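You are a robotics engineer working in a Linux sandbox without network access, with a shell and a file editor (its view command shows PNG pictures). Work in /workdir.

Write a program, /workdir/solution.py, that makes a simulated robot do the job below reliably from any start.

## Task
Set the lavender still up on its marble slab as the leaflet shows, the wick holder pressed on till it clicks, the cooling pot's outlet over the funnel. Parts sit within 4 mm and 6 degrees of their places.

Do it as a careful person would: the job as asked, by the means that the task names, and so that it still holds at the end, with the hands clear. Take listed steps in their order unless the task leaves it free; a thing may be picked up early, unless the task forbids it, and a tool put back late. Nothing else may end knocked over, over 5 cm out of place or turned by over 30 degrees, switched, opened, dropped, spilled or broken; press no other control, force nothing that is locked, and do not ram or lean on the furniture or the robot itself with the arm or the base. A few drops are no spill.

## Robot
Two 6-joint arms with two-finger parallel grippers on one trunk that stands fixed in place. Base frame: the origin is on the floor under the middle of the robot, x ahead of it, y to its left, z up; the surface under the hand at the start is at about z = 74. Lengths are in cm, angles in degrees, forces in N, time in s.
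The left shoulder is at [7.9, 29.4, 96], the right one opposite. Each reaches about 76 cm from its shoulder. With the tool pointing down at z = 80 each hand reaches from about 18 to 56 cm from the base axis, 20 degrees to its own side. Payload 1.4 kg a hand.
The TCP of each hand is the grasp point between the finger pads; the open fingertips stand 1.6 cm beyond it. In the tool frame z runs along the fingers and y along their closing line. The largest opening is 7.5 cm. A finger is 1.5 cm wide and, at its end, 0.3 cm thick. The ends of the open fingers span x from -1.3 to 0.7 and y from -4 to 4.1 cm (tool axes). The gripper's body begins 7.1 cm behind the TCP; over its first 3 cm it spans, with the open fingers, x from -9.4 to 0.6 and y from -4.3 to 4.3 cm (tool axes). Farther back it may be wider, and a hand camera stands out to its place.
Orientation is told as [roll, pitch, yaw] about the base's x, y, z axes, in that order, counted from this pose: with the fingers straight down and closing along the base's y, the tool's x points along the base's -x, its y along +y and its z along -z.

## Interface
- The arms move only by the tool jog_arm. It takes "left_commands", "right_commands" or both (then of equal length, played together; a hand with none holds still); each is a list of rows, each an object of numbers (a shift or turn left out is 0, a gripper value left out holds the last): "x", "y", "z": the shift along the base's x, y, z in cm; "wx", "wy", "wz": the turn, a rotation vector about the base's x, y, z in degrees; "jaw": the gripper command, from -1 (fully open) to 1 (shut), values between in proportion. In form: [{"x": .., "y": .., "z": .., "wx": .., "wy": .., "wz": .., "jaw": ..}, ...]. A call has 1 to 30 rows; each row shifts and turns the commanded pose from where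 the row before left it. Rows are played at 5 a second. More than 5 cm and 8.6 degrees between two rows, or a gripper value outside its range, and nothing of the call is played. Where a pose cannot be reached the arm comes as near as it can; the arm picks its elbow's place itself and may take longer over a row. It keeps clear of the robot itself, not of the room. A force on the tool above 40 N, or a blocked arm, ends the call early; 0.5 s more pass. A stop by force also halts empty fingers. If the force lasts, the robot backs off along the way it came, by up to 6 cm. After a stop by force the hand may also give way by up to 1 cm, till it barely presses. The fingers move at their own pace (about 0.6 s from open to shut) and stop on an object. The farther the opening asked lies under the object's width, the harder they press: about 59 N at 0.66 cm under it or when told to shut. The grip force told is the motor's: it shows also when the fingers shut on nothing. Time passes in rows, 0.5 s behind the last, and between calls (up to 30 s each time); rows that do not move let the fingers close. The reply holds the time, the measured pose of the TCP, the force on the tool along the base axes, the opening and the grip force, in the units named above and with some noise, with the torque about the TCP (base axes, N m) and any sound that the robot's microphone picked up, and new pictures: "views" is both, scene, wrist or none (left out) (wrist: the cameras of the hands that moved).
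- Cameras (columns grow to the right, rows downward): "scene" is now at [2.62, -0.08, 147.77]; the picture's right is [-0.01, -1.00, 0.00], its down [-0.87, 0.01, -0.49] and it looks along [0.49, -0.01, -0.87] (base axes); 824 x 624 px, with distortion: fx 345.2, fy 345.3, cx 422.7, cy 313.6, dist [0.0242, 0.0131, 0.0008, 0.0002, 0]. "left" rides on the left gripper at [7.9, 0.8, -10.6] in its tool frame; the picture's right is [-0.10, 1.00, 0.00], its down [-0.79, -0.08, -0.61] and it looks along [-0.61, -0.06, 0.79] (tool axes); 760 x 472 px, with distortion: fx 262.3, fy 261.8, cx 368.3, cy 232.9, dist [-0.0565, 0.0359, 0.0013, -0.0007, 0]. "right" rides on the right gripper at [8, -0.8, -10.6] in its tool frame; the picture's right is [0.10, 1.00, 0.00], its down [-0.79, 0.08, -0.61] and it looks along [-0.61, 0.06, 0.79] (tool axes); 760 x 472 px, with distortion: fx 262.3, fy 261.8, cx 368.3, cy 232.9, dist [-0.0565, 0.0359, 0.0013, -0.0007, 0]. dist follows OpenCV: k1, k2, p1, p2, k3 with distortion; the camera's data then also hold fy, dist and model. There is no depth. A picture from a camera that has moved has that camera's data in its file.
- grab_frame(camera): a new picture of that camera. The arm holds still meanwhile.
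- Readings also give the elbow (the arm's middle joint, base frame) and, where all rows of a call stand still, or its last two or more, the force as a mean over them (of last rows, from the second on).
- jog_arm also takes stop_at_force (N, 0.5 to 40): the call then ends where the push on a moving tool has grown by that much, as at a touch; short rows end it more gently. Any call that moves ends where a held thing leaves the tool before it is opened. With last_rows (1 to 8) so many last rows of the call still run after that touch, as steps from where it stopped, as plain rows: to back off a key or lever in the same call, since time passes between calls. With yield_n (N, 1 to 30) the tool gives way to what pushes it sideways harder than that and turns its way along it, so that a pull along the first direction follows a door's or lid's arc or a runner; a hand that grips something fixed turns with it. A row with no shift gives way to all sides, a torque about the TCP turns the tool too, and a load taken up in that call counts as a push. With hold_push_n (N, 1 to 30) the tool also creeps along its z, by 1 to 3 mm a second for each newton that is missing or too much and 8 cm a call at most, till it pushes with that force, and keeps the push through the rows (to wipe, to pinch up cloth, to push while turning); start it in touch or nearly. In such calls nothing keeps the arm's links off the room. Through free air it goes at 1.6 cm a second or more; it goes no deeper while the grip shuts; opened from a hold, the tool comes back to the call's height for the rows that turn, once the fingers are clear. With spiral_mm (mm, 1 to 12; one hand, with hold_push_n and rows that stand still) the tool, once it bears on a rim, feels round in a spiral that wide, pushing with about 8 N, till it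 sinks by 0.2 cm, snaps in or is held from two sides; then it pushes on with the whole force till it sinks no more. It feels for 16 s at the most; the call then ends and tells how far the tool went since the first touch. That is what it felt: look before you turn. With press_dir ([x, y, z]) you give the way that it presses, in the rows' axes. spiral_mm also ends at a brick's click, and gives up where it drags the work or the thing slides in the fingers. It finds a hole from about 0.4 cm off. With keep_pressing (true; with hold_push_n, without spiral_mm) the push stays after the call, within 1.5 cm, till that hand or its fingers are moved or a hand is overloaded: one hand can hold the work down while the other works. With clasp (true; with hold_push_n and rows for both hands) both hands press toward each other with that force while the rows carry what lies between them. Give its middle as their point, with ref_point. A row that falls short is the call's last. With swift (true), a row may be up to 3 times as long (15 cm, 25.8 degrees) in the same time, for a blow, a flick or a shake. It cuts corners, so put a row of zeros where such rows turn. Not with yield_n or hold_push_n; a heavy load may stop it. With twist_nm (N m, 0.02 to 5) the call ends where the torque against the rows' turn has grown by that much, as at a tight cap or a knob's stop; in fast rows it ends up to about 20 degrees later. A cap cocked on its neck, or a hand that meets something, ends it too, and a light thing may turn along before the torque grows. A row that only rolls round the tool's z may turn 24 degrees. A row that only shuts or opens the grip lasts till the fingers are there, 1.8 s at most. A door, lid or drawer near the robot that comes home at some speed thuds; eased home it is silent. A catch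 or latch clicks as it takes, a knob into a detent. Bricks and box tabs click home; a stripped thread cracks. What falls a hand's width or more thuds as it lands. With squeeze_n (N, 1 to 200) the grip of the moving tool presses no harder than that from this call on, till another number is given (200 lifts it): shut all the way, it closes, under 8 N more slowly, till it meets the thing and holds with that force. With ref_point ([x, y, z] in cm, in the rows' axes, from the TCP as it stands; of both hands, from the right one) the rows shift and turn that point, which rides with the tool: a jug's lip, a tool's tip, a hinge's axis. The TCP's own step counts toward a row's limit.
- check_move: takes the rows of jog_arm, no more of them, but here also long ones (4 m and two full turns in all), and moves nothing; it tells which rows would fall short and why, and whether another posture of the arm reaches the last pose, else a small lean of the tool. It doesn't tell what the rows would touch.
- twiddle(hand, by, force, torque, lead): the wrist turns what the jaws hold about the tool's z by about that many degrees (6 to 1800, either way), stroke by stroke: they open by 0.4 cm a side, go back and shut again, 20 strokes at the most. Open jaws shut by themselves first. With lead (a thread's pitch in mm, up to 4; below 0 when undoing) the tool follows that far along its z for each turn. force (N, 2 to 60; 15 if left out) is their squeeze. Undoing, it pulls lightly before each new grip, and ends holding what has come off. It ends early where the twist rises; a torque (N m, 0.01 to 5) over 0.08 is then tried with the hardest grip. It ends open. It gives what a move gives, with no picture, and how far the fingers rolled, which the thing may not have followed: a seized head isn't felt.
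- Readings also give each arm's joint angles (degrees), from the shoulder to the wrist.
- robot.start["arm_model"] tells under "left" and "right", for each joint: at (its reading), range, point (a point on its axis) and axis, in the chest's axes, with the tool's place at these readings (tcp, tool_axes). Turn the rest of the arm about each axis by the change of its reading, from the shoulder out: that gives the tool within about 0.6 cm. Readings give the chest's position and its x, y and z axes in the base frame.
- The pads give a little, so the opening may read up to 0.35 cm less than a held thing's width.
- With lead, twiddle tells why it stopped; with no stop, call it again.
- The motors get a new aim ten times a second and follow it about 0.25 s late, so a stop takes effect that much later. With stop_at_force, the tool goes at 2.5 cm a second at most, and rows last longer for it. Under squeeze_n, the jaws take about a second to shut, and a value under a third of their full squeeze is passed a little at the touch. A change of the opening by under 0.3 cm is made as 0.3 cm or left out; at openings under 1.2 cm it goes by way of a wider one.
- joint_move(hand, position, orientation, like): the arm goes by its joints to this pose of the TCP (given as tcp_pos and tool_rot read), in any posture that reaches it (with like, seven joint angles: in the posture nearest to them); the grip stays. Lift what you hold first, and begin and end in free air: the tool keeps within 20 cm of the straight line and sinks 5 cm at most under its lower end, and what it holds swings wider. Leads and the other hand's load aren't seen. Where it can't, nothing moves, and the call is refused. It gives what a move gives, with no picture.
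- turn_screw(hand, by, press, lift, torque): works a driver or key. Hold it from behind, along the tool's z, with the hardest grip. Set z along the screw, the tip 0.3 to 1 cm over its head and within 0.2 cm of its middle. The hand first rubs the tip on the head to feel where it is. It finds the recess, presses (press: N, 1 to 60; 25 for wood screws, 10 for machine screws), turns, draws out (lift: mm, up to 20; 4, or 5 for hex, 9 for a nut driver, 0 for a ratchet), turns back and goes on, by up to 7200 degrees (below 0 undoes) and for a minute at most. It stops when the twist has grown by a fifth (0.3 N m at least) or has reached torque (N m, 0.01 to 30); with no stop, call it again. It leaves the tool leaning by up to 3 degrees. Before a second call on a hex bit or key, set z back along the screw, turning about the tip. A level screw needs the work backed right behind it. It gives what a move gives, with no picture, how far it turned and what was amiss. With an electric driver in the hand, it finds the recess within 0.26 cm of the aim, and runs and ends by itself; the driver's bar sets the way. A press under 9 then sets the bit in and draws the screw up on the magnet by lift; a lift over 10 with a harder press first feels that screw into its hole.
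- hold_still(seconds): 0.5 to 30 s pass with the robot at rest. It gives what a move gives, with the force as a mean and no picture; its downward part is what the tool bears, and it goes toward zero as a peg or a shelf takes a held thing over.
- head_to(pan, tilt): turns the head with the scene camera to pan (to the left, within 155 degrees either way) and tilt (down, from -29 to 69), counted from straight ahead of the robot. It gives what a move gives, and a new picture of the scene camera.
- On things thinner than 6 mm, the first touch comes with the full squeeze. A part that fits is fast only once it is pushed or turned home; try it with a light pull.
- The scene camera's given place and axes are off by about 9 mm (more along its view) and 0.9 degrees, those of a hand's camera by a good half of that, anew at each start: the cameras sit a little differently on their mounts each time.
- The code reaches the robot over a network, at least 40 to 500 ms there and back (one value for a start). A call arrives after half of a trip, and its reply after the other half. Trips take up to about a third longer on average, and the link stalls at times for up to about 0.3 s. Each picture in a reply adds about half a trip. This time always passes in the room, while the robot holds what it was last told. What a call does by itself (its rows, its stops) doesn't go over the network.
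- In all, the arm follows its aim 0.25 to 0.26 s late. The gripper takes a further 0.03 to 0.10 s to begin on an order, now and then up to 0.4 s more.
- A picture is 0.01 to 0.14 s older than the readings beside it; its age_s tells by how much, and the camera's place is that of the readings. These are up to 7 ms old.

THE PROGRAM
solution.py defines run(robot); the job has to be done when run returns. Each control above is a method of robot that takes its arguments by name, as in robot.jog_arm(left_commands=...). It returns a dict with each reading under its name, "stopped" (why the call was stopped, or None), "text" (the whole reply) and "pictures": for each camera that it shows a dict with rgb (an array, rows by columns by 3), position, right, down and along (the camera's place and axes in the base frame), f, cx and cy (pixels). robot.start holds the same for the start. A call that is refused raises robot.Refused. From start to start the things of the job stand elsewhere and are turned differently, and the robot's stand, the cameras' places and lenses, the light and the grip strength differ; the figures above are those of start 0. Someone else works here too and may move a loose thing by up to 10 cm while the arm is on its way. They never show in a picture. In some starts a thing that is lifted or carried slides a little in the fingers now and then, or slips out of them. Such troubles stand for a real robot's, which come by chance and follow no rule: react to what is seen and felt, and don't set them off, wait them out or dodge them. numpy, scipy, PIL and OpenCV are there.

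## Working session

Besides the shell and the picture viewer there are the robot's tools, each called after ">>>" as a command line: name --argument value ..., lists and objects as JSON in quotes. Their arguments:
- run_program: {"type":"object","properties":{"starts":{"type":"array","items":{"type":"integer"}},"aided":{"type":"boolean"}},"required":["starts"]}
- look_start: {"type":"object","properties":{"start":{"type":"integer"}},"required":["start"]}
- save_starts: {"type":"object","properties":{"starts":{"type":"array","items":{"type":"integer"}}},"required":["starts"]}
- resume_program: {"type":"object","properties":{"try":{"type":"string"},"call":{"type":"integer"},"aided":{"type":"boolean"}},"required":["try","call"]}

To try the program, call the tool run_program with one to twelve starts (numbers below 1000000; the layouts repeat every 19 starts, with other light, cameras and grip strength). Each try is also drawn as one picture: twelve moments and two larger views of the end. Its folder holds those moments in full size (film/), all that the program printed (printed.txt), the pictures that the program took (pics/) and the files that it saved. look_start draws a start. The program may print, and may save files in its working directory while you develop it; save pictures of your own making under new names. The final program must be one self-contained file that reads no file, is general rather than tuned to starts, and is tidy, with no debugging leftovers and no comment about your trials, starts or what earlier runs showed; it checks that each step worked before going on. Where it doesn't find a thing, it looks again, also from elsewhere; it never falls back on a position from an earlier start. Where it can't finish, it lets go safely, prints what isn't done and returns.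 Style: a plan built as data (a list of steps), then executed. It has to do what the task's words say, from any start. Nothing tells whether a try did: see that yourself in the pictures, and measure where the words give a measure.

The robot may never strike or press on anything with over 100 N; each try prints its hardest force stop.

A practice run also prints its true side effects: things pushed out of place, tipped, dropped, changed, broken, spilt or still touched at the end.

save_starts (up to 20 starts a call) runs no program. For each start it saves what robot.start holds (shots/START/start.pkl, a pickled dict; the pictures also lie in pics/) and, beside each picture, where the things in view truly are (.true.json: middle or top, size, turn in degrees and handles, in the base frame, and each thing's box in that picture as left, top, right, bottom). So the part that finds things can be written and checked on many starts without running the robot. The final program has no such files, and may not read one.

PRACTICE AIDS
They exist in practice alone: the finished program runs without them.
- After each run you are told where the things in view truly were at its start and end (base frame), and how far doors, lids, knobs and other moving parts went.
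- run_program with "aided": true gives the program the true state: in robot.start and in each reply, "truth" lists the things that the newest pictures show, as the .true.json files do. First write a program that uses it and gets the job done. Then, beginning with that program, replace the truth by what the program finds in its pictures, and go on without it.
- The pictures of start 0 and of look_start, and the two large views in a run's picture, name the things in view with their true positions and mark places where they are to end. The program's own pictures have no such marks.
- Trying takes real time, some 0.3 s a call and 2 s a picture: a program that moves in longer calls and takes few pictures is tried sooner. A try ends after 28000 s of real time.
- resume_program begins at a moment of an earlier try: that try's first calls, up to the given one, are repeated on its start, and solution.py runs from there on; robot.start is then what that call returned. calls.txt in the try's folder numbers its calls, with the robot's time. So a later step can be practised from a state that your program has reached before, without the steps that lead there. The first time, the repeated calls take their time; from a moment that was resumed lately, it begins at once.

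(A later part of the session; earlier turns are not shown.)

```bash
cd /workdir/dev && sed -n 1,700p still.py
```

```text
"""Sets the lavender still up on its marble slab, step by step as the leaflet shows.

The head camera finds the parts by colour and outline. The hand cameras then fit the edges of
the parts' shapes; a Kalman filter turns these fits into the poses of the parts and into the
errors of the arms and cameras. Every part is gripped, carried along a checked route, lined up
with its seat by sight, set down and looked at again before the next one is begun.

Lengths are in cm. Poses are 4 x 4 matrices, joint angles are in degrees.
"""
from contextlib import suppress
from dataclasses import dataclass, replace
from functools import cache, cached_property
from itertools import islice, product

import cv2
import numpy as np
from numpy.lib.stride_tricks import sliding_window_view
from scipy.linalg import block_diag
from scipy.ndimage import gaussian_filter1d, map_coordinates
from scipy.optimize import linear_sum_assignment
from scipy.sparse.csgraph import dijkstra
from scipy.spatial.transform import Rotation

TABLE = 74.0
UP = np.array([0.0, 0.0, 1.0])


class Trouble(Exception):
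    """An action did not work; the step may be tried again."""


# ------------------------------------------------------------------------------ rigid motions

def norm(v):
    return np.sqrt(np.sum(np.square(v), axis=-1))


def unit(v):
    return v / (norm(v)[..., None] + 1e-12)


def skew(v):
    return np.array([[0, -v[2], v[1]], [v[2], 0, -v[0]], [-v[1], v[0], 0]], float)


def rotation(vector):
    return cv2.Rodrigues(np.asarray(vector, float))[0]


def rotation_vector(matrix):
    return Rotation.from_matrix(matrix).as_rotvec()


def pose(at=(0, 0, 0), axes=np.eye(3)):
    at = np.asarray(at, float)
    result = np.zeros(np.broadcast_shapes(at.shape[:-1], axes.shape[:-2]) + (4, 4))
    result[..., :3, :3], result[..., :3, 3], result[..., 3, 3] = axes, at, 1
    return result


def about(axis, degrees):
    """Rotation matrices about one axis, for one angle or many."""
    angle, k = np.radians(degrees)[..., None, None], skew(axis)
    return np.eye(3) + np.sin(angle) * k + (1 - np.cos(angle)) * (k @ k)


def standing(at, yaw=0.0):
    return pose(at, about(UP, yaw))


def raised(frames, height):
    result = frames + np.zeros(np.shape(height) + (4, 4))
    result[..., 2, 3] += height
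    return result


def apply(frame, points):
    return points @ np.swapaxes(frame[..., :3, :3], -1, -2) + frame[..., None, :3, 3]


def local(frame, points):
    return (points - frame[:3, 3]) @ frame[:3, :3]


def nudged(frame, motion):
    """The frame shifted by motion[:3] and turned by motion[3:] about its own origin."""
    return pose(frame[:3, 3] + motion[:3], rotation(motion[3:]) @ frame[:3, :3])


def motion_between(start, end):
    return np.r_[end[:3, 3] - start[:3, 3], rotation_vector(end[:3, :3] @ start[:3, :3].T)]


def carried(lever):
    """Maps the small motion of a point of a rigid body to that of a point a lever further."""
    result = np.eye(6)
    result[:3, 3:] = -skew(lever)
    return result


def heading(vector):
    return np.degrees(np.arctan2(vector[..., 1], vector[..., 0]))


def lean(frame):
    return np.degrees(np.arccos(np.clip(frame[..., 2, 2], -1, 1)))


def wrapped(angle, period=360.0):
    return (angle + period / 2) % period - period / 2


# ------------------------------------------------------------------------------------- shapes

AT_FOOT = 0.3
GRAZING = 0.7


class Lathe:
    """A body of revolution. Its profile runs anticlockwise through (r, z) or (r, z, weight).

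    The weight tells how well the crease at that corner shows in pictures; unless it is given,
    only sharp corners show. Outlines always show, but shadows blur them at the foot.
    """
    CELL, BORDER = 0.1, 11.0

    def __init__(self, paint, profile, frame=np.eye(4), clarity=1.0):
        self.paint, self.frame, self.clarity = paint, frame, clarity
        self.rz = np.array([corner[:2] for corner in profile], float)
        self.run = np.diff(self.rz, axis=0)
        self.normal = unit(self.run[:, ::-1] * [1, -1])
        around = np.vstack([self.normal[-1], self.normal, self.normal[0]])
        sharp = np.sum(around[:-1] * around[1:], axis=1) < 0.5
        self.crease = np.array([c[2] if len(c) > 2 else s for c, s in zip(profile, sharp)], float)
        self.floor = self.rz[:, 1].min() - self.BORDER
        self.field = None

    def edges(self, eye, gap):
        """Points, directions and weights of the creases and outlines that face the eye."""
        reach, azimuth = np.hypot(eye[0], eye[1]), np.arctan2(eye[1], eye[0])
        level = np.sum(self.normal * (self.rz[:-1] - [0, eye[2]]), axis=1)
        rows = [np.zeros((0, 7))]
        for i, (r, z) in enumerate(self.rz[:-1]):
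            if r > 0 and self.crease[i] >= 0:
                count = max(12, int(2 * np.pi * r / gap))
                a = (np.arange(count) + 0.5) * 2 * np.pi / count
                before, after = (self.normal[j, 0] * reach * np.cos(a) > level[j] for j in (i - 1, i))
                weight = ((before ^ after) + (before & after) * self.crease[i]) * (1 if z else AT_FOOT)
                cos, sin = np.cos(a + azimuth), np.sin(a + azimuth)
                rows.append(np.c_[r * cos, r * sin, z + 0 * a, -sin, cos, 0 * a, weight])
            if abs(level[i]) < self.normal[i, 0] * reach:
                count = max(1, round(norm(self.run[i]) / gap))
                rs, zs = (self.rz[i] + (np.arange(count)[:, None] + 0.5) / count * self.run[i]).T
                dr, dz = unit(self.run[i])
                for a in azimuth + np.array([1, -1]) * np.arccos(level[i] / (self.normal[i, 0] * reach)):
                    tail = np.tile([dr * np.cos(a), dr * np.sin(a), dz, GRAZING], (count, 1))
                    rows.append(np.c_[rs * np.cos(a), rs * np.sin(a), zs, tail])
        return np.vstack(rows)

    def hides(self, points, eye):
        ray, length = unit(eye - points), norm(eye - points)[:, None]
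        rise = np.where(abs(self.run[:, 1]) < 1e-4, 1e-4, self.run[:, 1])
        slope = self.run[:, 0] / rise
        r0, r1 = self.rz[:-1, 0] + slope * (points[:, 2:] - self.rz[:-1, 1]), slope * ray[:, 2:]
        a = np.sum(ray[:, :2] ** 2, axis=1)[:, None] - r1 * r1 + 1e-12
        b = np.sum(points[:, :2] * ray[:, :2], axis=1)[:, None] - r0 * r1
        square = b * b - a * (np.sum(points[:, :2] ** 2, axis=1)[:, None] - r0 * r0)
        hit = np.zeros(len(points), bool)
        for sign in (1, -1):
            t = (sign * np.sqrt(np.maximum(square, 0)) - b) / a
            share = (points[:, 2:] + t * ray[:, 2:] - self.rz[:-1, 1]) / rise
            hit |= ((square > 1e-7) & (t > 0.06) & (t < length) & (share >= 0) & (share <= 1)).any(1)
        return hit

    def distance(self, points):
        if self.field is None:
            corners = (self.rz - [0, self.floor]) / self.CELL
            inside = np.zeros(np.ceil(corners.max(0) + self.BORDER / self.CELL).astype(int)[::-1], np.uint8)
            cv2.fillPoly(inside, [np.round(corners * 16).astype(np.int32)], 1, shift=4)
            self.field = self.CELL * (cv2.distanceTransform(1 - inside, cv2.DIST_L2, 0)
                                      - cv2.distanceTransform(inside, cv2.DIST_L2, 0))
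        cells = np.array([points[:, 2] - self.floor, norm(points[:, :2])]) / self.CELL
        return map_coordinates(self.field, cells, order=1, mode="nearest")

    def skin(self, gap):
        """Points spread over the surface."""
        rows = []
        for corner, run in zip(self.rz, self.run):
            count = int(norm(run) / gap) + 1
            for r, z in corner + (np.arange(count)[:, None] + 0.5) / count * run:
                a = np.linspace(0, 2 * np.pi, int(2 * np.pi * r / gap) + 3, endpoint=False) + 7 * z
                rows.append(np.c_[r * np.cos(a), r * np.sin(a), z + 0 * a])
        return np.vstack(rows)


def rod(paint, start, end, radius):
    run = np.subtract(end, start, dtype=float)
    axis = np.cross(UP, run)
    frame = pose(start, rotation(unit(axis + [1e-9, 0, 0]) * np.arctan2(norm(axis), run[2])))
    return Lathe(paint, [(0, 0), (radius, 0, -1), (radius, norm(run), -1), (0, norm(run))], frame)


def tube(paint, bends, radius):
    return [rod(paint, (a[0], 0, a[1]), (b[0], 0, b[1]), radius) for a, b in zip(bends, bends[1:])]


def ring(paint, inner, outer, low, high, x=0.0, crease=1.0, clarity=1.0):
    corners = [(inner, low), (outer, low), (outer, high), (inner, high), (inner, low)]
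    return Lathe(paint, [(r, z, crease) for r, z in corners], pose((x, 0, 0)), clarity)


class Block:
    """A box between two corners."""

    def __init__(self, paint, low, high, frame=np.eye(4), crease=1.0, clarity=1.0):
        self.paint, self.frame, self.crease, self.clarity = paint, frame, crease, clarity
        self.low, self.high = np.array(low, float), np.array(high, float)

    def edges(self, eye, gap):
        rows = []
        faces = ((self.low, eye < self.low), (self.high, eye > self.high))
        for axis, (first, first_shows), (second, second_shows) in product(range(3), faces, faces):
            start, direction = self.low.copy(), np.eye(3)[axis]
            start[axis - 1], start[axis - 2] = first[axis - 1], second[axis - 2]
            length = (self.high - self.low)[axis]
            count = int(length / gap) + 1
            points = start + (np.arange(count)[:, None] + 0.5) / count * length * direction
            weight = (0, 1, self.crease)[int(first_shows[axis - 1]) + int(second_shows[axis - 2])]
            rows.append(np.c_[points, np.tile(np.r_[direction, weight * (1 if start[2] else AT_FOOT)], (count, 1))])
        return np.vstack(rows)

    def hides(self, points, eye):
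        ray = eye - points + 1e-9
        a, b = (self.low + 0.02 - points) / ray, (self.high - 0.02 - points) / ray
        enter, leave = np.minimum(a, b).max(1), np.maximum(a, b).min(1)
        return (enter < leave) & (leave > 0) & (enter < 1)

    def distance(self, points):
        beyond = np.maximum(self.low - points, points - self.high)
        return norm(np.maximum(beyond, 0)) + np.minimum(beyond.max(1), 0)

    def skin(self, gap):
        ticks = [np.linspace(a, b, int((b - a) / gap) + 2) for a, b in zip(self.low, self.high)]
        points = np.array(list(product(*ticks)))
        return points[self.distance(points) > -1e-6]


class Part:
    """A rigid thing made of shapes, with the ways in which it may be gripped.

    Its origin lies under its upright axis. Turning it about that axis by `period` degrees
    changes nothing; 0 stands for a round part. It is found by its `paint` around the point
    `mark`, and it goes into its seat by its `feet`. Its `tip` is the point that shows its yaw.
    Its `weight` is in N. If it falls over, it comes to lie at a tilt of `topples` degrees.
    """

    def __init__(self, paint, shapes, grips=(), weight=0.0, period=0, feet=((0, 0, 0),), mark=None, tip=None,
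                 topples=None):
        self.paint, self.shapes, self.grips, self.weight, self.period = paint, shapes, grips, weight, period
        self.feet, self.tip, self.topples = np.array(feet, float), tip, topples
        self.skin = np.vstack([apply(shape.frame, shape.skin(1.5)) for shape in shapes])
        self.height = self.skin[:, 2].max()
        self.middle = (self.skin.min(0) + self.skin.max(0)) / 2
        self.radius = norm(self.skin - self.middle).max()
        self.mark = self.middle if mark is None else np.array(mark, float)

    def resting(self, tilt=0.0):
        """Its pose on a level top at the origin, with its mark right above that."""
        axes = about((0, 1, 0), tilt)
        lowest = min(apply(pose(axes=axes) @ shape.frame, shape.skin(0.15))[:, 2].min() for shape in self.shapes) if tilt else 0
        return pose(np.r_[-(axes @ self.mark)[:2], -lowest], axes)

    def edges(self, eye, gap):
        rows = []
        for shape in self.shapes:
            found = shape.edges(local(shape.frame, eye), gap)
            rows.append(np.c_[apply(shape.frame, found[:, :3]), found[:, 3:6] @ shape.frame[:3, :3].T,
                              found[:, 6] * shape.clarity])
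        rows = np.vstack(rows)
        rows = rows[rows[:, 6] > 0.01]
        return rows[~self.hides(rows[:, :3], eye)]

    def hides(self, points, eye):
        return np.any([s.hides(local(s.frame, points), local(s.frame, eye)) for s in self.shapes], axis=0)

    def distance(self, points):
        return np.min([s.distance(local(s.frame, points)) for s in self.shapes], axis=0)


# ---------------------------------------------------------------------------------- arm model

SIDES = {"left": 1, "right": -1}
JOINT_LOW = np.array([-143, -83, 25, -84, 8, -113])
JOINT_HIGH = np.array([168, 113, 165, 84, 172, 113])
STRAIGHT_AHEAD = np.array([0, 0, 90, 0, 90, 0])
POINTING_DOWN = np.diag([-1.0, 1.0, -1.0])
WIDEST = 7.5
PAD = np.array([-0.2, 0, 0.9])
MOUNTS = {"left": pose((7.95, 0.78, -10.59), rotation((-0.4964, -0.5471, 1.6018))),
          "right": pose((7.97, -0.76, -10.58), rotation((-0.5333, -0.4837, 1.4157)))}
# One finger's outline as its camera sees it: x, y outward from the pad, z in the tool frame.
FINGER = np.array([(-4.8, 0.02, -4.2), (-1.6, 0, 0.47), (-0.52, 0, 1.58), (0.48, 0, 1.56),
                   (0.57, 0.21, 1.49), (0.6, 0.68, -1.24), (0.58, 1.89, -4.07)])


def aim(azimuth, pitch):
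    """Tool axes with a level closing line, leaning by pitch from straight down toward azimuth."""
    return about(UP, azimuth) @ about((0, -1, 0), pitch) @ POINTING_DOWN


def finger_spheres():
    rows = []
    for z in (1.45, 0.95, 0.3, -0.5, -1.4, -2.4, -3.5, -4.7, -6.0):
        radius = np.interp(z, (-6.0, -4.1, -1.3, 1.5), (1.5, 1.05, 0.42, 0.15))
        front, back = 0.7 - radius, np.interp(z, (-6.5, 0.4, 1.6), (-8.3, -1.5, -0.4)) + radius
        count = int((front - back) / max(0.6, 1.5 * radius)) + 2
        rows += [(x, radius, z, radius) for x in np.linspace(front, back, count)]
    return np.array(rows)


class Linkage:
    """The nominal kinematics of one arm, and spheres that fill its links."""

    def __init__(self, hand):
        self.side = side = SIDES[hand]
        self.base = np.array([6, 30 * side, 96.0])
        self.pivots = self.base + [(0, 0, 0), (2, 0, 0), (2, 0, 26.4), (26.5, 0, 32.4), (33.9, 0, 32.4), (33.9, 0, 32.4)]
        self.axes = np.array([(0, 0, -side), (0, 1, 0), (0, 1, 0), (0, 1, 0), (0, 0, side), (-side, 0, 0)], float)
        self.tip = pose(self.base + (50.53, 0, 28), np.array([[0, 0, 1], [0, 1, 0], [-1, 0, 0.0]]))
        self.limbs = [(1, [(2, 0, z, 5) for z in (8, 14, 20)] + [(2, 0, 26.4, 6.5)]),
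                      (2, [(x, 0, 32.4, 4.2) for x in (4, 9, 14, 18, 22, 26.5)]),
                      (3, [(33.9, 0, 39.4, 4.7), (30, 0, 36, 3)]),
                      (4, [(33.9, 0, 32.4, 4.0)])]
        camera = apply(MOUNTS[hand], np.array(list(product((-0.5, 0.5), (-0.5, 0.5), (-1.55, -0.55)))))
        stalk = np.linspace(camera.mean(0), (-2, 0, -13.5), 8)[1:]
        body = [(x, y, -8.4, 1.9) for x in (-1, -4.4, -7.8) for y in (-2.9, 0, 2.9)]
< truncated lines 337-416 >
...""A grip across an upright band: its width, and how far down the fingertips reach.

    A pinch on a wall lies `beside` the part's axis by the wall's radius.
    """
    width: float
    tips: float
    beside: float = 0.0
    squeeze: float = 60.0
    steepest: float = 75.0

    @property
    def opening(self):
        return min(self.width + 2.0, WIDEST)

    @cached_property
    def tools(self):
        """Tool poses in the part's frame, a row for each pitch and a column for each azimuth."""
        azimuths, pitches = np.meshgrid(AZIMUTHS, PITCHES[PITCHES <= self.steepest])
        axes, tilt = aim(azimuths, pitches), np.radians(pitches)
        height = self.tips + 0.68 * np.cos(tilt) + np.maximum(0.68 * np.sin(tilt), -0.32 * np.sin(tilt))
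        return pose(height[..., None] * UP + axes @ ((0, self.beside, 0) - PAD), axes)


def wall_grips(width, tips, radius):
    return [Grip(width, tips, side * radius, steepest=50) for side in (1, -1)]


KIT = {
    "slab": Part("white", [
        Block("white", (-15.49, -6.78, 0), (15.49, 6.78, 1.33), crease=0.6),
        ring("brass", 2.42, 3.58, 1.33, 2, x=-9.3, crease=0.6),
        ring("brass", 3.0, 3.21, 1.33, 2, x=4.21, crease=0.6),
        ring("brass", 2.32, 2.5, 1.33, 2, x=11.44, crease=0.6),
    ], period=360),
    "burner": Part("brass", [
        Lathe("brass", [(0, 0), (2.03, 0), (2.2, 0.18), (2.2, 2.07, 1), (1.76, 2.4), (0.6, 2.4, 0.5),
                        (0.6, 3.08), (0.48, 3.2, 0.4), (0, 3.2)]),
    ], [Grip(4.4, 1.05)], weight=0.7, topples=90),
    "wick holder": Part("grey", [
        Lathe("steel", [(0, 0), (1.05, 0), (1.05, 1.3), (0, 1.3)]),
        ring("grey", 0, 1.05, 1.28, 1.3, clarity=0),
        Lathe("white", [(0, 1.3), (0.33, 1.3, 0.3), (0.33, 1.9), (0, 1.9)]),
    ], [Grip(2.1, 0.35)], weight=0.1, topples=90),
    "trivet": Part("black", [
        *(ring("black", 3.85, 4.25, low, low + 0.97, crease=0.15) for low in (0, 4.83)),
        *(Block("black", (3.88, -0.68, 0.97), (4.17, 0.68, 4.83), standing((0, 0, 0), yaw), crease=0)
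          for yaw in (45, 135, 225, 315)),
    ], wall_grips(0.5, 4.4, 4.03), weight=1.5, period=90),
    "boiler": Part("copper", [
        Lathe("copper", [(0, 0), (3.6, 0), (3.6, 0.72, 0), (4.45, 0.72, 0), (4.94, 1.98), (4.94, 3.13),
                         (4.21, 4.59), (2.9, 5.58, 1), (2.9, 7.4), (2.65, 7.4, 1), (2.56, 7.1),
                         (2.56, 0.7, 0), (0, 0.7)]),
    ], [Grip(5.85, 5.95)], weight=2.3),
    "column": Part("copper", [
        Lathe("copper", [(1.87, 0, 0), (2.31, 0), (2.31, 1.2, 0), (2.88, 1.2), (2.88, 5.72), (2.64, 5.72, 1),
                         (2.56, 5.4), (2.56, 1.45, 0), (1.87, 1.45, 0), (1.87, 0, 0)]),
    ], [Grip(5.8, 3.7)], weight=0.7, topples=90),
    "sieve": Part("purple", [
        Lathe("steel", [(0, 0), (2.4, 0), (2.4, 2.8), (0.3, 2.8, 0), (0.3, 4.6, 0), (0.65, 4.6), (0.65, 6), (0, 6)]),
        ring("purple", 0.4, 2.1, 2.8, 2.9, clarity=0),
    ], [Grip(1.3, 4.7)], weight=0.4, topples=90),
    "dome": Part("copper", [
        Lathe("copper", [(0, 0), (2.3, 0), (2.3, 1, 0), (2.88, 1, 0), (3.39, 1.84), (3.39, 2.79),
                         (2.53, 3.91), (1.14, 4.98, 1), (1.14, 6.6), (0.83, 6.6, 0.3), (0.69, 6.4, 1),
                         (0.69, 5, 0), (0, 5)]),
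    ], [Grip(2.32, 5.25)], weight=1.0),
    "flask": Part("blue", [
        Lathe("blue", [(0, 0), (1.9, 0), (2.1, 0.24), (2.1, 2.37, 0.7), (0.91, 3.46, 0.3), (0.93, 5), (0.7, 5, 0.5),
                       (0.59, 4.83), (0.59, 3, 0), (0, 3)]),
    ], [Grip(2.0, 3.75, squeeze=22)], weight=0.5, topples=90),
    "funnel": Part("white", [
        Lathe("white", [(0, 0), (0.4, 0), (0.54, 0.22), (0.54, 0.9), (1.8, 2.1, 1), (1.8, 2.92),
                        (1.48, 2.92), (1.48, 2.13, 0.5), (0.15, 1.1), (0, 1.1)]),
    ], [Grip(3.6, 1.7, squeeze=22)], weight=0.1, topples=56),
    "pedestal": Part("walnut", [
        Lathe("walnut", [(0, 0), (2.66, 0), (2.79, 0.18), (2.79, 0.93, 0.7), (1.57, 2.16, 0.3), (1.57, 4.39),
                         (2.79, 5.59, 1), (2.79, 7), (2.23, 7, 0.3), (2.07, 6.8, 0.7), (2.07, 6.41, 0.5), (0, 6.41)]),
    ], [Grip(5.6, 5.4)], weight=0.95, topples=90),
    "pot": Part("copper", [
        Lathe("copper", [(0, 0), (1.9, 0), (1.9, 0.6, 0), (3.42, 0.6), (3.42, 7.2), (3.53, 7.53), (3.2, 7.53, 1),
                         (3.13, 7.2), (3.13, 0.9, 0), (0, 0.9)]),
        *tube("brass", [(3.3, 1.96), (6.9, 1.74), (7.2, 1.45), (7.2, 1)], 0.28),
    ], wall_grips(0.45, 5.7, 3.27), weight=1.3, period=360, mark=(0, 0, 3.8), tip=(6, 0, 2.2)),
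    "coil": Part("copper", [
        Lathe("brass", [(0, 0), (3, 0), (3, 0.28, 0.5), (0, 0.28)]),
        ring("copper", 1.6, 2.45, 0.28, 6.2, clarity=0),
        rod("brass", (0, 0, 6.2), (0, 0, 8.42), 0.48),
        Lathe("brass", [(0, 8.42), (1.14, 8.42), (1.14, 10.5), (0.83, 10.5, 0.3), (0.69, 10.3, 1),
                        (0.69, 9, 0), (0, 9)]),
    ], [Grip(2.3, 8.6)], weight=1.1, topples=95),
    "pipe": Part("copper", [
        Lathe("brass", [(0, 4.7), (0.45, 4.7), (0.57, 4.9), (0.57, 5.88, 0), (1.03, 5.88, 0.3), (1.03, 6.26),
                        (0.77, 6.26, 0), (0.77, 9.48), (0.48, 9.48, 0.5), (0.48, 8.2, 0), (0, 8.2)]),
        Lathe("brass", [(0, 0), (0.45, 0), (0.57, 0.2), (0.57, 1.18, 0), (1.03, 1.18, 0.3), (1.03, 1.7), (0, 1.7)],
              pose((13.52, 0, 0))),
        *tube("copper", [(0.3, 7.16), (4.54, 7.87), (10.32, 6.19), (13.08, 4.68), (13.54, 3.8), (13.52, 1.7)], 0.55),
    ], [Grip(1.6, 7.0), Grip(1.6, 8.15)], weight=1.0, period=360, feet=[(0, 0, 4.7), (13.52, 0, 0)], tip=(14.2, 0, 3)),
    "thermometer": Part("white", [
        Lathe("steel", [(0, 0), (0.16, 0), (0.27, 0.2), (0.27, 1.2, 0), (1.49, 1.2), (1.48, 2.3), (0, 2.3)]),
        ring("white", 0, 1.4, 2.29, 2.31, clarity=0),
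    ], [Grip(3.05, 1.0, squeeze=22)], weight=0.25, topples=42),
    "pipe rest": Part("wood", [
        Block("wood", (-2.25, -7.02, 0), (15.78, 2.0, 1.76), crease=0.5),
        Lathe("wood", [(0, 1.76), (1.27, 1.76, 0), (1.27, 6.48), (0, 6.48)]),
    ], period=360, mark=(6.75, -2.5, 1.76)),
    "leaflet": Part("white", [
        Block("white", (-21, 0, 0.1), (21, 0.3, 30.6), pose(axes=about((1, 0, 0), -29.0))),
        Block("card", (-17, 10, 0), (17, 19.3, 14), clarity=0),
    ], period=360, mark=(0, 3, 5)),
}


@dataclass(frozen=True)
class Step:
    """Puts a part on its seat, a point in the frame of what it stands on, `depth` deep in it.

    On its way down it has to come `over` things of that height. A part with a second foot
    has that `also` in another part. `turn` is its yaw against the slab, the pipe rest or, on
    the bare table, the robot.
    """
    part: str
    onto: str
    seat: tuple
    depth: float
    over: float = 0.0
    clicks: bool = False
    also: str = ""
    turn: float = 0.0

    @property
    def approach(self):
        """The height above the seat from which the part goes straight down."""
        return max(self.depth, self.over) + 2.0


PLAN = [
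    Step("burner", "slab", (-9.3, 0, 1.36), 0.64),
    Step("wick holder", "burner", (0, 0, 2.4), 0.8, clicks=True),
    Step("trivet", "slab", (-9.3, 0, 1.36), 0.64, over=4.3),
    Step("boiler", "trivet", (0, 0, 5.06), 0.74),
    Step("column", "boiler", (0, 0, 6.17), 1.2),
    Step("sieve", "column", (0, 0, 1.48), 4.25),
    Step("dome", "column", (0, 0, 4.72), 1.0, over=2.8),
    Step("flask", "slab", (11.44, 0, 1.36), 0.64),
    Step("funnel", "flask", (0, 0, 3.82), 1.18),
    Step("pedestal", "slab", (4.21, 0, 1.36), 0.64),
    Step("pot", "pedestal", (0, 0, 6.41), 0.6),
    Step("coil", "pot", (0, 0, 0.92), 6.6),
    Step("pipe", "dome", (0, 0, 0.7), 1.2, also="coil"),
    Step("thermometer", "pipe", (0, 0, 8.33), 1.15),
]
PIPE_AT_REST = Step("pipe", "pipe rest", (0, 0, 0.6), 1.2)
PIPE_TURNS = (0, 20, -40, 40, -60, 60, -90, 90, 120, -120)

# ----------------------------------------------------------------------------------- pictures

DIRECTIONS = 8
CLEAR_EDGE = 0.035
REACH = 60
MARGINS = ((0, 0), (REACH, REACH), (REACH, REACH))
PAINTS = ["table", "white", "grey", "black", "blue", "purple", "wood", "copper", "brass", "walnut"]


class View:
    """One picture, with its lens and the pose of its camera (x right, y down, z along)."""

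    def __init__(self, picture):
        self.rgb, self.dist = picture["rgb"], np.array(picture["dist"], float)
        self.focal = np.array([picture["f"], picture["fy"]])
        self.centre = np.array([picture["cx"], picture["cy"]])
        axes = np.array([picture["right"], picture["down"], picture["along"]]).T
        self.eye = pose(picture["position"], Rotation.from_matrix(axes).as_matrix())
        self.tones = cv2.GaussianBlur(np.sqrt(self.rgb.astype(np.float32) / 255 + 0.02), (0, 0), 0.7)
        self.free = np.pad(np.ones(np.subtract(self.rgb.shape[:2], 6), np.uint8), 3)

    def pixels(self, points):
        seen = local(self.eye, points)
        x, y = np.moveaxis(seen[..., :2] / np.maximum(seen[..., 2:], 0.5), -1, 0)
        k1, k2, p1, p2, _ = self.dist
        r = np.minimum(x * x + y * y, 6)
        gain = 1 + k1 * r + k2 * r * r + 2 * p1 * y + 2 * p2 * x
        return np.stack([x * gain + p2 * r, y * gain + p1 * r], -1) * self.focal + self.centre

    def rays(self, pixels):
        plane = (np.reshape(pixels, (-1, 1, 2)) - self.centre) / self.focal
        plane = cv2.undistortPointsIter(plane, np.eye(3), self.dist, None, None, (3, 30, 1e-8))[:, 0]
        return unit(np.c_[plane, np.ones(len(plane))]) @ self.eye[:3, :3].T

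    def meeting(self, pixels, height):
        """Where the rays through pixels meet a level plane."""
        rays = self.rays(pixels)
        return self.eye[:3, 3] + rays * ((height - self.eye[2, 3]) / np.minimum(rays[:, 2], -1e-3))[:, None]

    def sample(self, image, pixels):
        if not len(pixels):
            return np.zeros(pixels.shape[:-1] + image.shape[2:])
        values = cv2.remap(image, pixels.reshape(len(pixels), -1, 2).astype(np.float32), None, cv2.INTER_LINEAR)
        return values.reshape(pixels.shape[:-1] + image.shape[2:])

    def shows(self, points):
        inside = self.sample(self.free, self.pixels(points)) > 0
        return inside & (local(self.eye, points)[:, 2] > 3)

    def mask_fingers(self, tool, opening):
        outline = np.vstack([FINGER, (0.6, 3.4, -6.3), (0.6, 3.4, -8), (-4.8, 0, -8)]) + [0, opening / 2, 0]
        covered = np.zeros_like(self.free)
        for side in (1, -1):
            cv2.fillPoly(covered, [np.round(self.pixels(apply(tool, outline * [1, side, 1]))).astype(np.int32)], 1)
        covered[335:] = 1
        self.free[cv2.dilate(covered, np.ones((9, 9), np.uint8)) > 0] = 0

    def mask_spheres(self, centres, radii):
        depths = local(self.eye, centres)[:, 2]
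        ahead = depths > np.maximum(0.4 * norm(centres - self.eye[:3, 3]), 5)
        for pixel, radius in zip(self.pixels(centres[ahead]), ((1.2 * radii + 2) * self.focal[0] / depths)[ahead]):
            cv2.circle(self.free, tuple(int(p) for p in pixel), int(radius), 0, -1)

    def peaks(self, pixels, normals, reach):
        """Offsets and strengths of the edges that cross the lines along the normals."""
        steps = np.arange(-2 * reach - 3, 2 * reach + 4) / 2
        lines = pixels[:, None] + steps[:, None] * normals[:, None]
        beside = 1.2 * normals[:, None, ::-1] * [1, -1]
        tones = sum(self.sample(self.tones, lines + k * beside) for k in (-1, 0, 1)) / 3
        slope = norm(tones[:, 2:] - tones[:, :-2])
        left, middle, right = slope[:, :-2], slope[:, 1:-1], slope[:, 2:]
        peak = (middle > left) & (middle >= right) & (self.sample(self.free, lines[:, 2:-2]) > 0)
        return steps[2:-2] + peak * (left - right) / np.minimum(left - 2 * middle + right, -1e-9) / 4, middle * peak

    @cached_property
    def ridges(self):
        """For each of several directions, where edges run across it, less the clutter about."""
        dx, dy = (cv2.Sobel(self.tones, -1, *order, scale=0.25) for order in ((1, 0), (0, 1)))
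        xx, xy, yy = (cv2.transform(a * b, np.ones((1, 3))) for a, b in ((dx, dx), (dx, dy), (dy, dy)))
        layers = []
        for angle in np.arange(DIRECTIONS) * np.pi / DIRECTIONS:
            cos, sin = float(np.cos(angle)), float(np.sin(angle))
            across = np.maximum(cos * cos * xx + 2 * cos * sin * xy + sin * sin * yy, 0)
            ridge = np.minimum(np.sqrt(across) * (across / (xx + yy + 1e-6)) ** 2 / 0.07, 1) * self.free
            layers.append(cv2.GaussianBlur(ridge, (0, 0), 0.9) - 0.7 * cv2.blur(ridge, (13, 13)))
        return np.pad(layers, MARGINS)

    @cached_property
    def paints(self):
        """For each paint, how much each pixel looks like it, judged against the table top."""
        logs = np.log(cv2.GaussianBlur(self.rgb.astype(np.float32), (0, 0), 0.7) + 8)
        spots = np.array(list(product(range(28, 75, 2), range(-46, 47, 2), [TABLE])))
        spots = spots[self.shows(spots)]
        samples = self.sample(logs, self.pixels(spots)) if len(spots) else logs[::20, ::20].reshape(-1, 3)
        warmth = samples[:, 0] - samples[:, 2]
        red, green, blue = cv2.split(logs - np.median(samples[warmth <= np.percentile(warmth, 70)], axis=0))
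        warm, leaf, light = red - blue, green - (red + blue) / 2, (red + green + blue) / 3
        metal, yellow = ramp(warm, 0.5, 1.1), leaf / np.maximum(warm, 0.5)
        pale = ramp(warm, 0.06, 0.22) * ramp(warm, 0.7, 0.5)
        looks = {"table": ramp(abs(warm), 0.25, 0.12) * ramp(abs(leaf), 0.12, 0.06) * ramp(light, -0.9, -0.6),
                 "white": pale * ramp(light, -0.25, 0.15),
                 "grey": pale * ramp(light, -0.7, -0.4) * ramp(light, 0.55, 0.3),
                 "black": ramp(light, -0.6, -1.0) * ramp(abs(warm), 0.7, 0.45),
                 "blue": ramp(warm, -0.3, -0.65),
                 "purple": ramp(leaf, -0.12, -0.3) * ramp(warm, 0.6, 0.3),
                 "wood": ramp(warm, 0.42, 0.6) * ramp(warm, 1.3, 1.0) * ramp(light, -0.6, -0.2),
                 "copper": metal * ramp(yellow, 0.28, 0.17),
                 "brass": metal * ramp(yellow, 0.1, 0.2),
                 "walnut": metal * ramp(abs(yellow - 0.13), 0.16, 0.07) * ramp(light, -0.2, -0.5)}
        return np.pad([looks[paint] * self.free for paint in PAINTS], MARGINS)

    def paint(self, name):
        return self.paints[PAINTS.index(name), REACH:-REACH, REACH:-REACH]


def first(row):
    return row[0]


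def ramp(values, zero, one):
    return np.clip((values - zero) / (one - zero), 0, 1)


def slide(stack, layers, pixels, weights, reach):
    """The weighted sum of a stack's layers at pixels, for every shift of them up to reach."""
    columns, rows = np.round(pixels).astype(int).T + REACH - reach
    windows = sliding_window_view(stack, (2 * reach + 1,) * 2, axis=(1, 2))[layers, rows, columns]
    return np.tensordot(weights.astype(np.float32), windows, 1)


def summits(score, count):
```

```bash
cd /workdir/dev && sed -n 337,416p still.py
```

```text
        self.hand = np.array(body + [(-4.4, 0, -11, 3.4), (-4.4, 0, -13.8, 3.4)]
                             + [(*point, 0.62) for point in np.vstack([camera, stalk])])
        self.finger = finger_spheres()
        self.limb_count = sum(len(rows) for _, rows in self.limbs)

    def frames(self, joints):
        """How each link has moved from the straight-ahead posture."""
        result, frame = [], np.eye(4)
        for pivot, axis, angle in zip(self.pivots, self.axes, np.moveaxis(joints - STRAIGHT_AHEAD, -1, 0)):
            turn = about(axis, angle)
            frame = frame @ pose(pivot - turn @ pivot, turn)
            result.append(frame)
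        return result

    def tool(self, joints):
        return self.frames(joints)[-1] @ self.tip

    def jacobian(self, joints, point):
        """The motion of a point that rides with the tool, for each degree of each joint."""
        frames = np.array(self.frames(joints))
        axes = np.einsum("jab,jb->ja", frames[:, :3, :3], self.axes)
        pivots = apply(frames, self.pivots[:, None])[:, 0]
        return np.radians(np.c_[np.cross(axes, point - pivots), axes].T)

    def weight_moments(self, joints):
        """The torque of the arm's own weight on each joint, in N m."""
        frames = self.frames(joints)
        links = ((1, (2, 0, 13), 14), (2, (14, 0, 30), 10), (3, (32, 0, 35), 4.5), (4, (34, 0, 32), 4), (5, (42, 0, 31.5), 7))
        return sum(-weight / 100 * np.degrees(self.jacobian(joints, apply(frames[k], self.base + at)[0])[2])
                   * (np.arange(6) <= k) for k, at, weight in links)

    def solve(self, tools):
        """The joint angles for tool poses; NaN where they are out of reach."""
        x, z = tools[..., :3, 0], tools[..., :3, 2]
        wrist = tools[..., :3, 3] - 16.63 * z - 4.4 * x - self.base
        azimuth = heading(wrist)
        axes = about(UP, -azimuth) @ tools[..., :3, :3]
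        swing = np.degrees(np.arcsin(np.clip(axes[..., 1, 2], -1, 1)))
        dip = np.arctan2(-axes[..., 2, 2], axes[..., 0, 2])
        rest = about(UP, -swing) @ about((0, 1, 0), -np.degrees(dip)) @ axes
        roll = np.degrees(np.arctan2(rest[..., 1, 0], -rest[..., 2, 0]))
        out, up = norm(wrist[..., :2]) - 2 - 7.4 * np.cos(dip), wrist[..., 2] + 7.4 * np.sin(dip)
        upper, lower = 26.4, np.hypot(24.5, 6)
        cosine = (out ** 2 + up ** 2 - upper ** 2 - lower ** 2) / (2 * upper * lower)
        bend = np.arccos(np.where(abs(cosine) <= 1, cosine, np.nan))
        shoulder = np.degrees(np.arctan2(out, up) - np.arctan2(lower * np.sin(bend), upper + lower * np.cos(bend)))
        elbow = np.degrees(bend + np.arctan2(6, 24.5))
        return np.stack([-self.side * azimuth, shoulder, elbow, np.degrees(dip) - shoulder - elbow + 90,
                         90 + self.side * swing, -self.side * roll], axis=-1)

    def spheres(self, joints, opening, load=np.zeros((0, 3))):
        """Centres and radii: first the fingers, then a load given in the tool frame, hand, arm."""
        frames = self.frames(joints)
        finger = self.finger + [0, opening / 2, 0, 0]
        riding = np.vstack([finger, finger * [1, -1, 1, 1], np.c_[load, np.zeros(len(load))], self.hand])
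        groups = [(frames[-1] @ self.tip, riding)]
        groups += [(frames[link], np.array(rows) + np.r_[self.base, 0]) for link, rows in self.limbs]
        return (np.concatenate([apply(frame, rows[:, :3]) for frame, rows in groups], axis=-2),
                np.concatenate([rows[:, 3] for _, rows in groups]))


def joint_room(joints):
    """Degrees left to the nearest joint limit; negative where a pose is out of reach."""
    return np.nan_to_num(np.minimum(joints - JOINT_LOW, JOINT_HIGH - joints).min(-1), nan=-1)


LINKAGES = {hand: Linkage(hand) for hand in SIDES}




# ------------------------------------------------------------------------------------ the kit

AZIMUTHS = np.arange(0, 360, 10.0)
PITCHES = np.array([-30, -15, 0, 15, 25, 35, 42, 47, 50, 52, 54, 56, 58, 61, 65, 70, 75.0])


@dataclass(frozen=True)
class Grip:
    """A grip across an upright band: its width, and how far down the fingertips reach.
```

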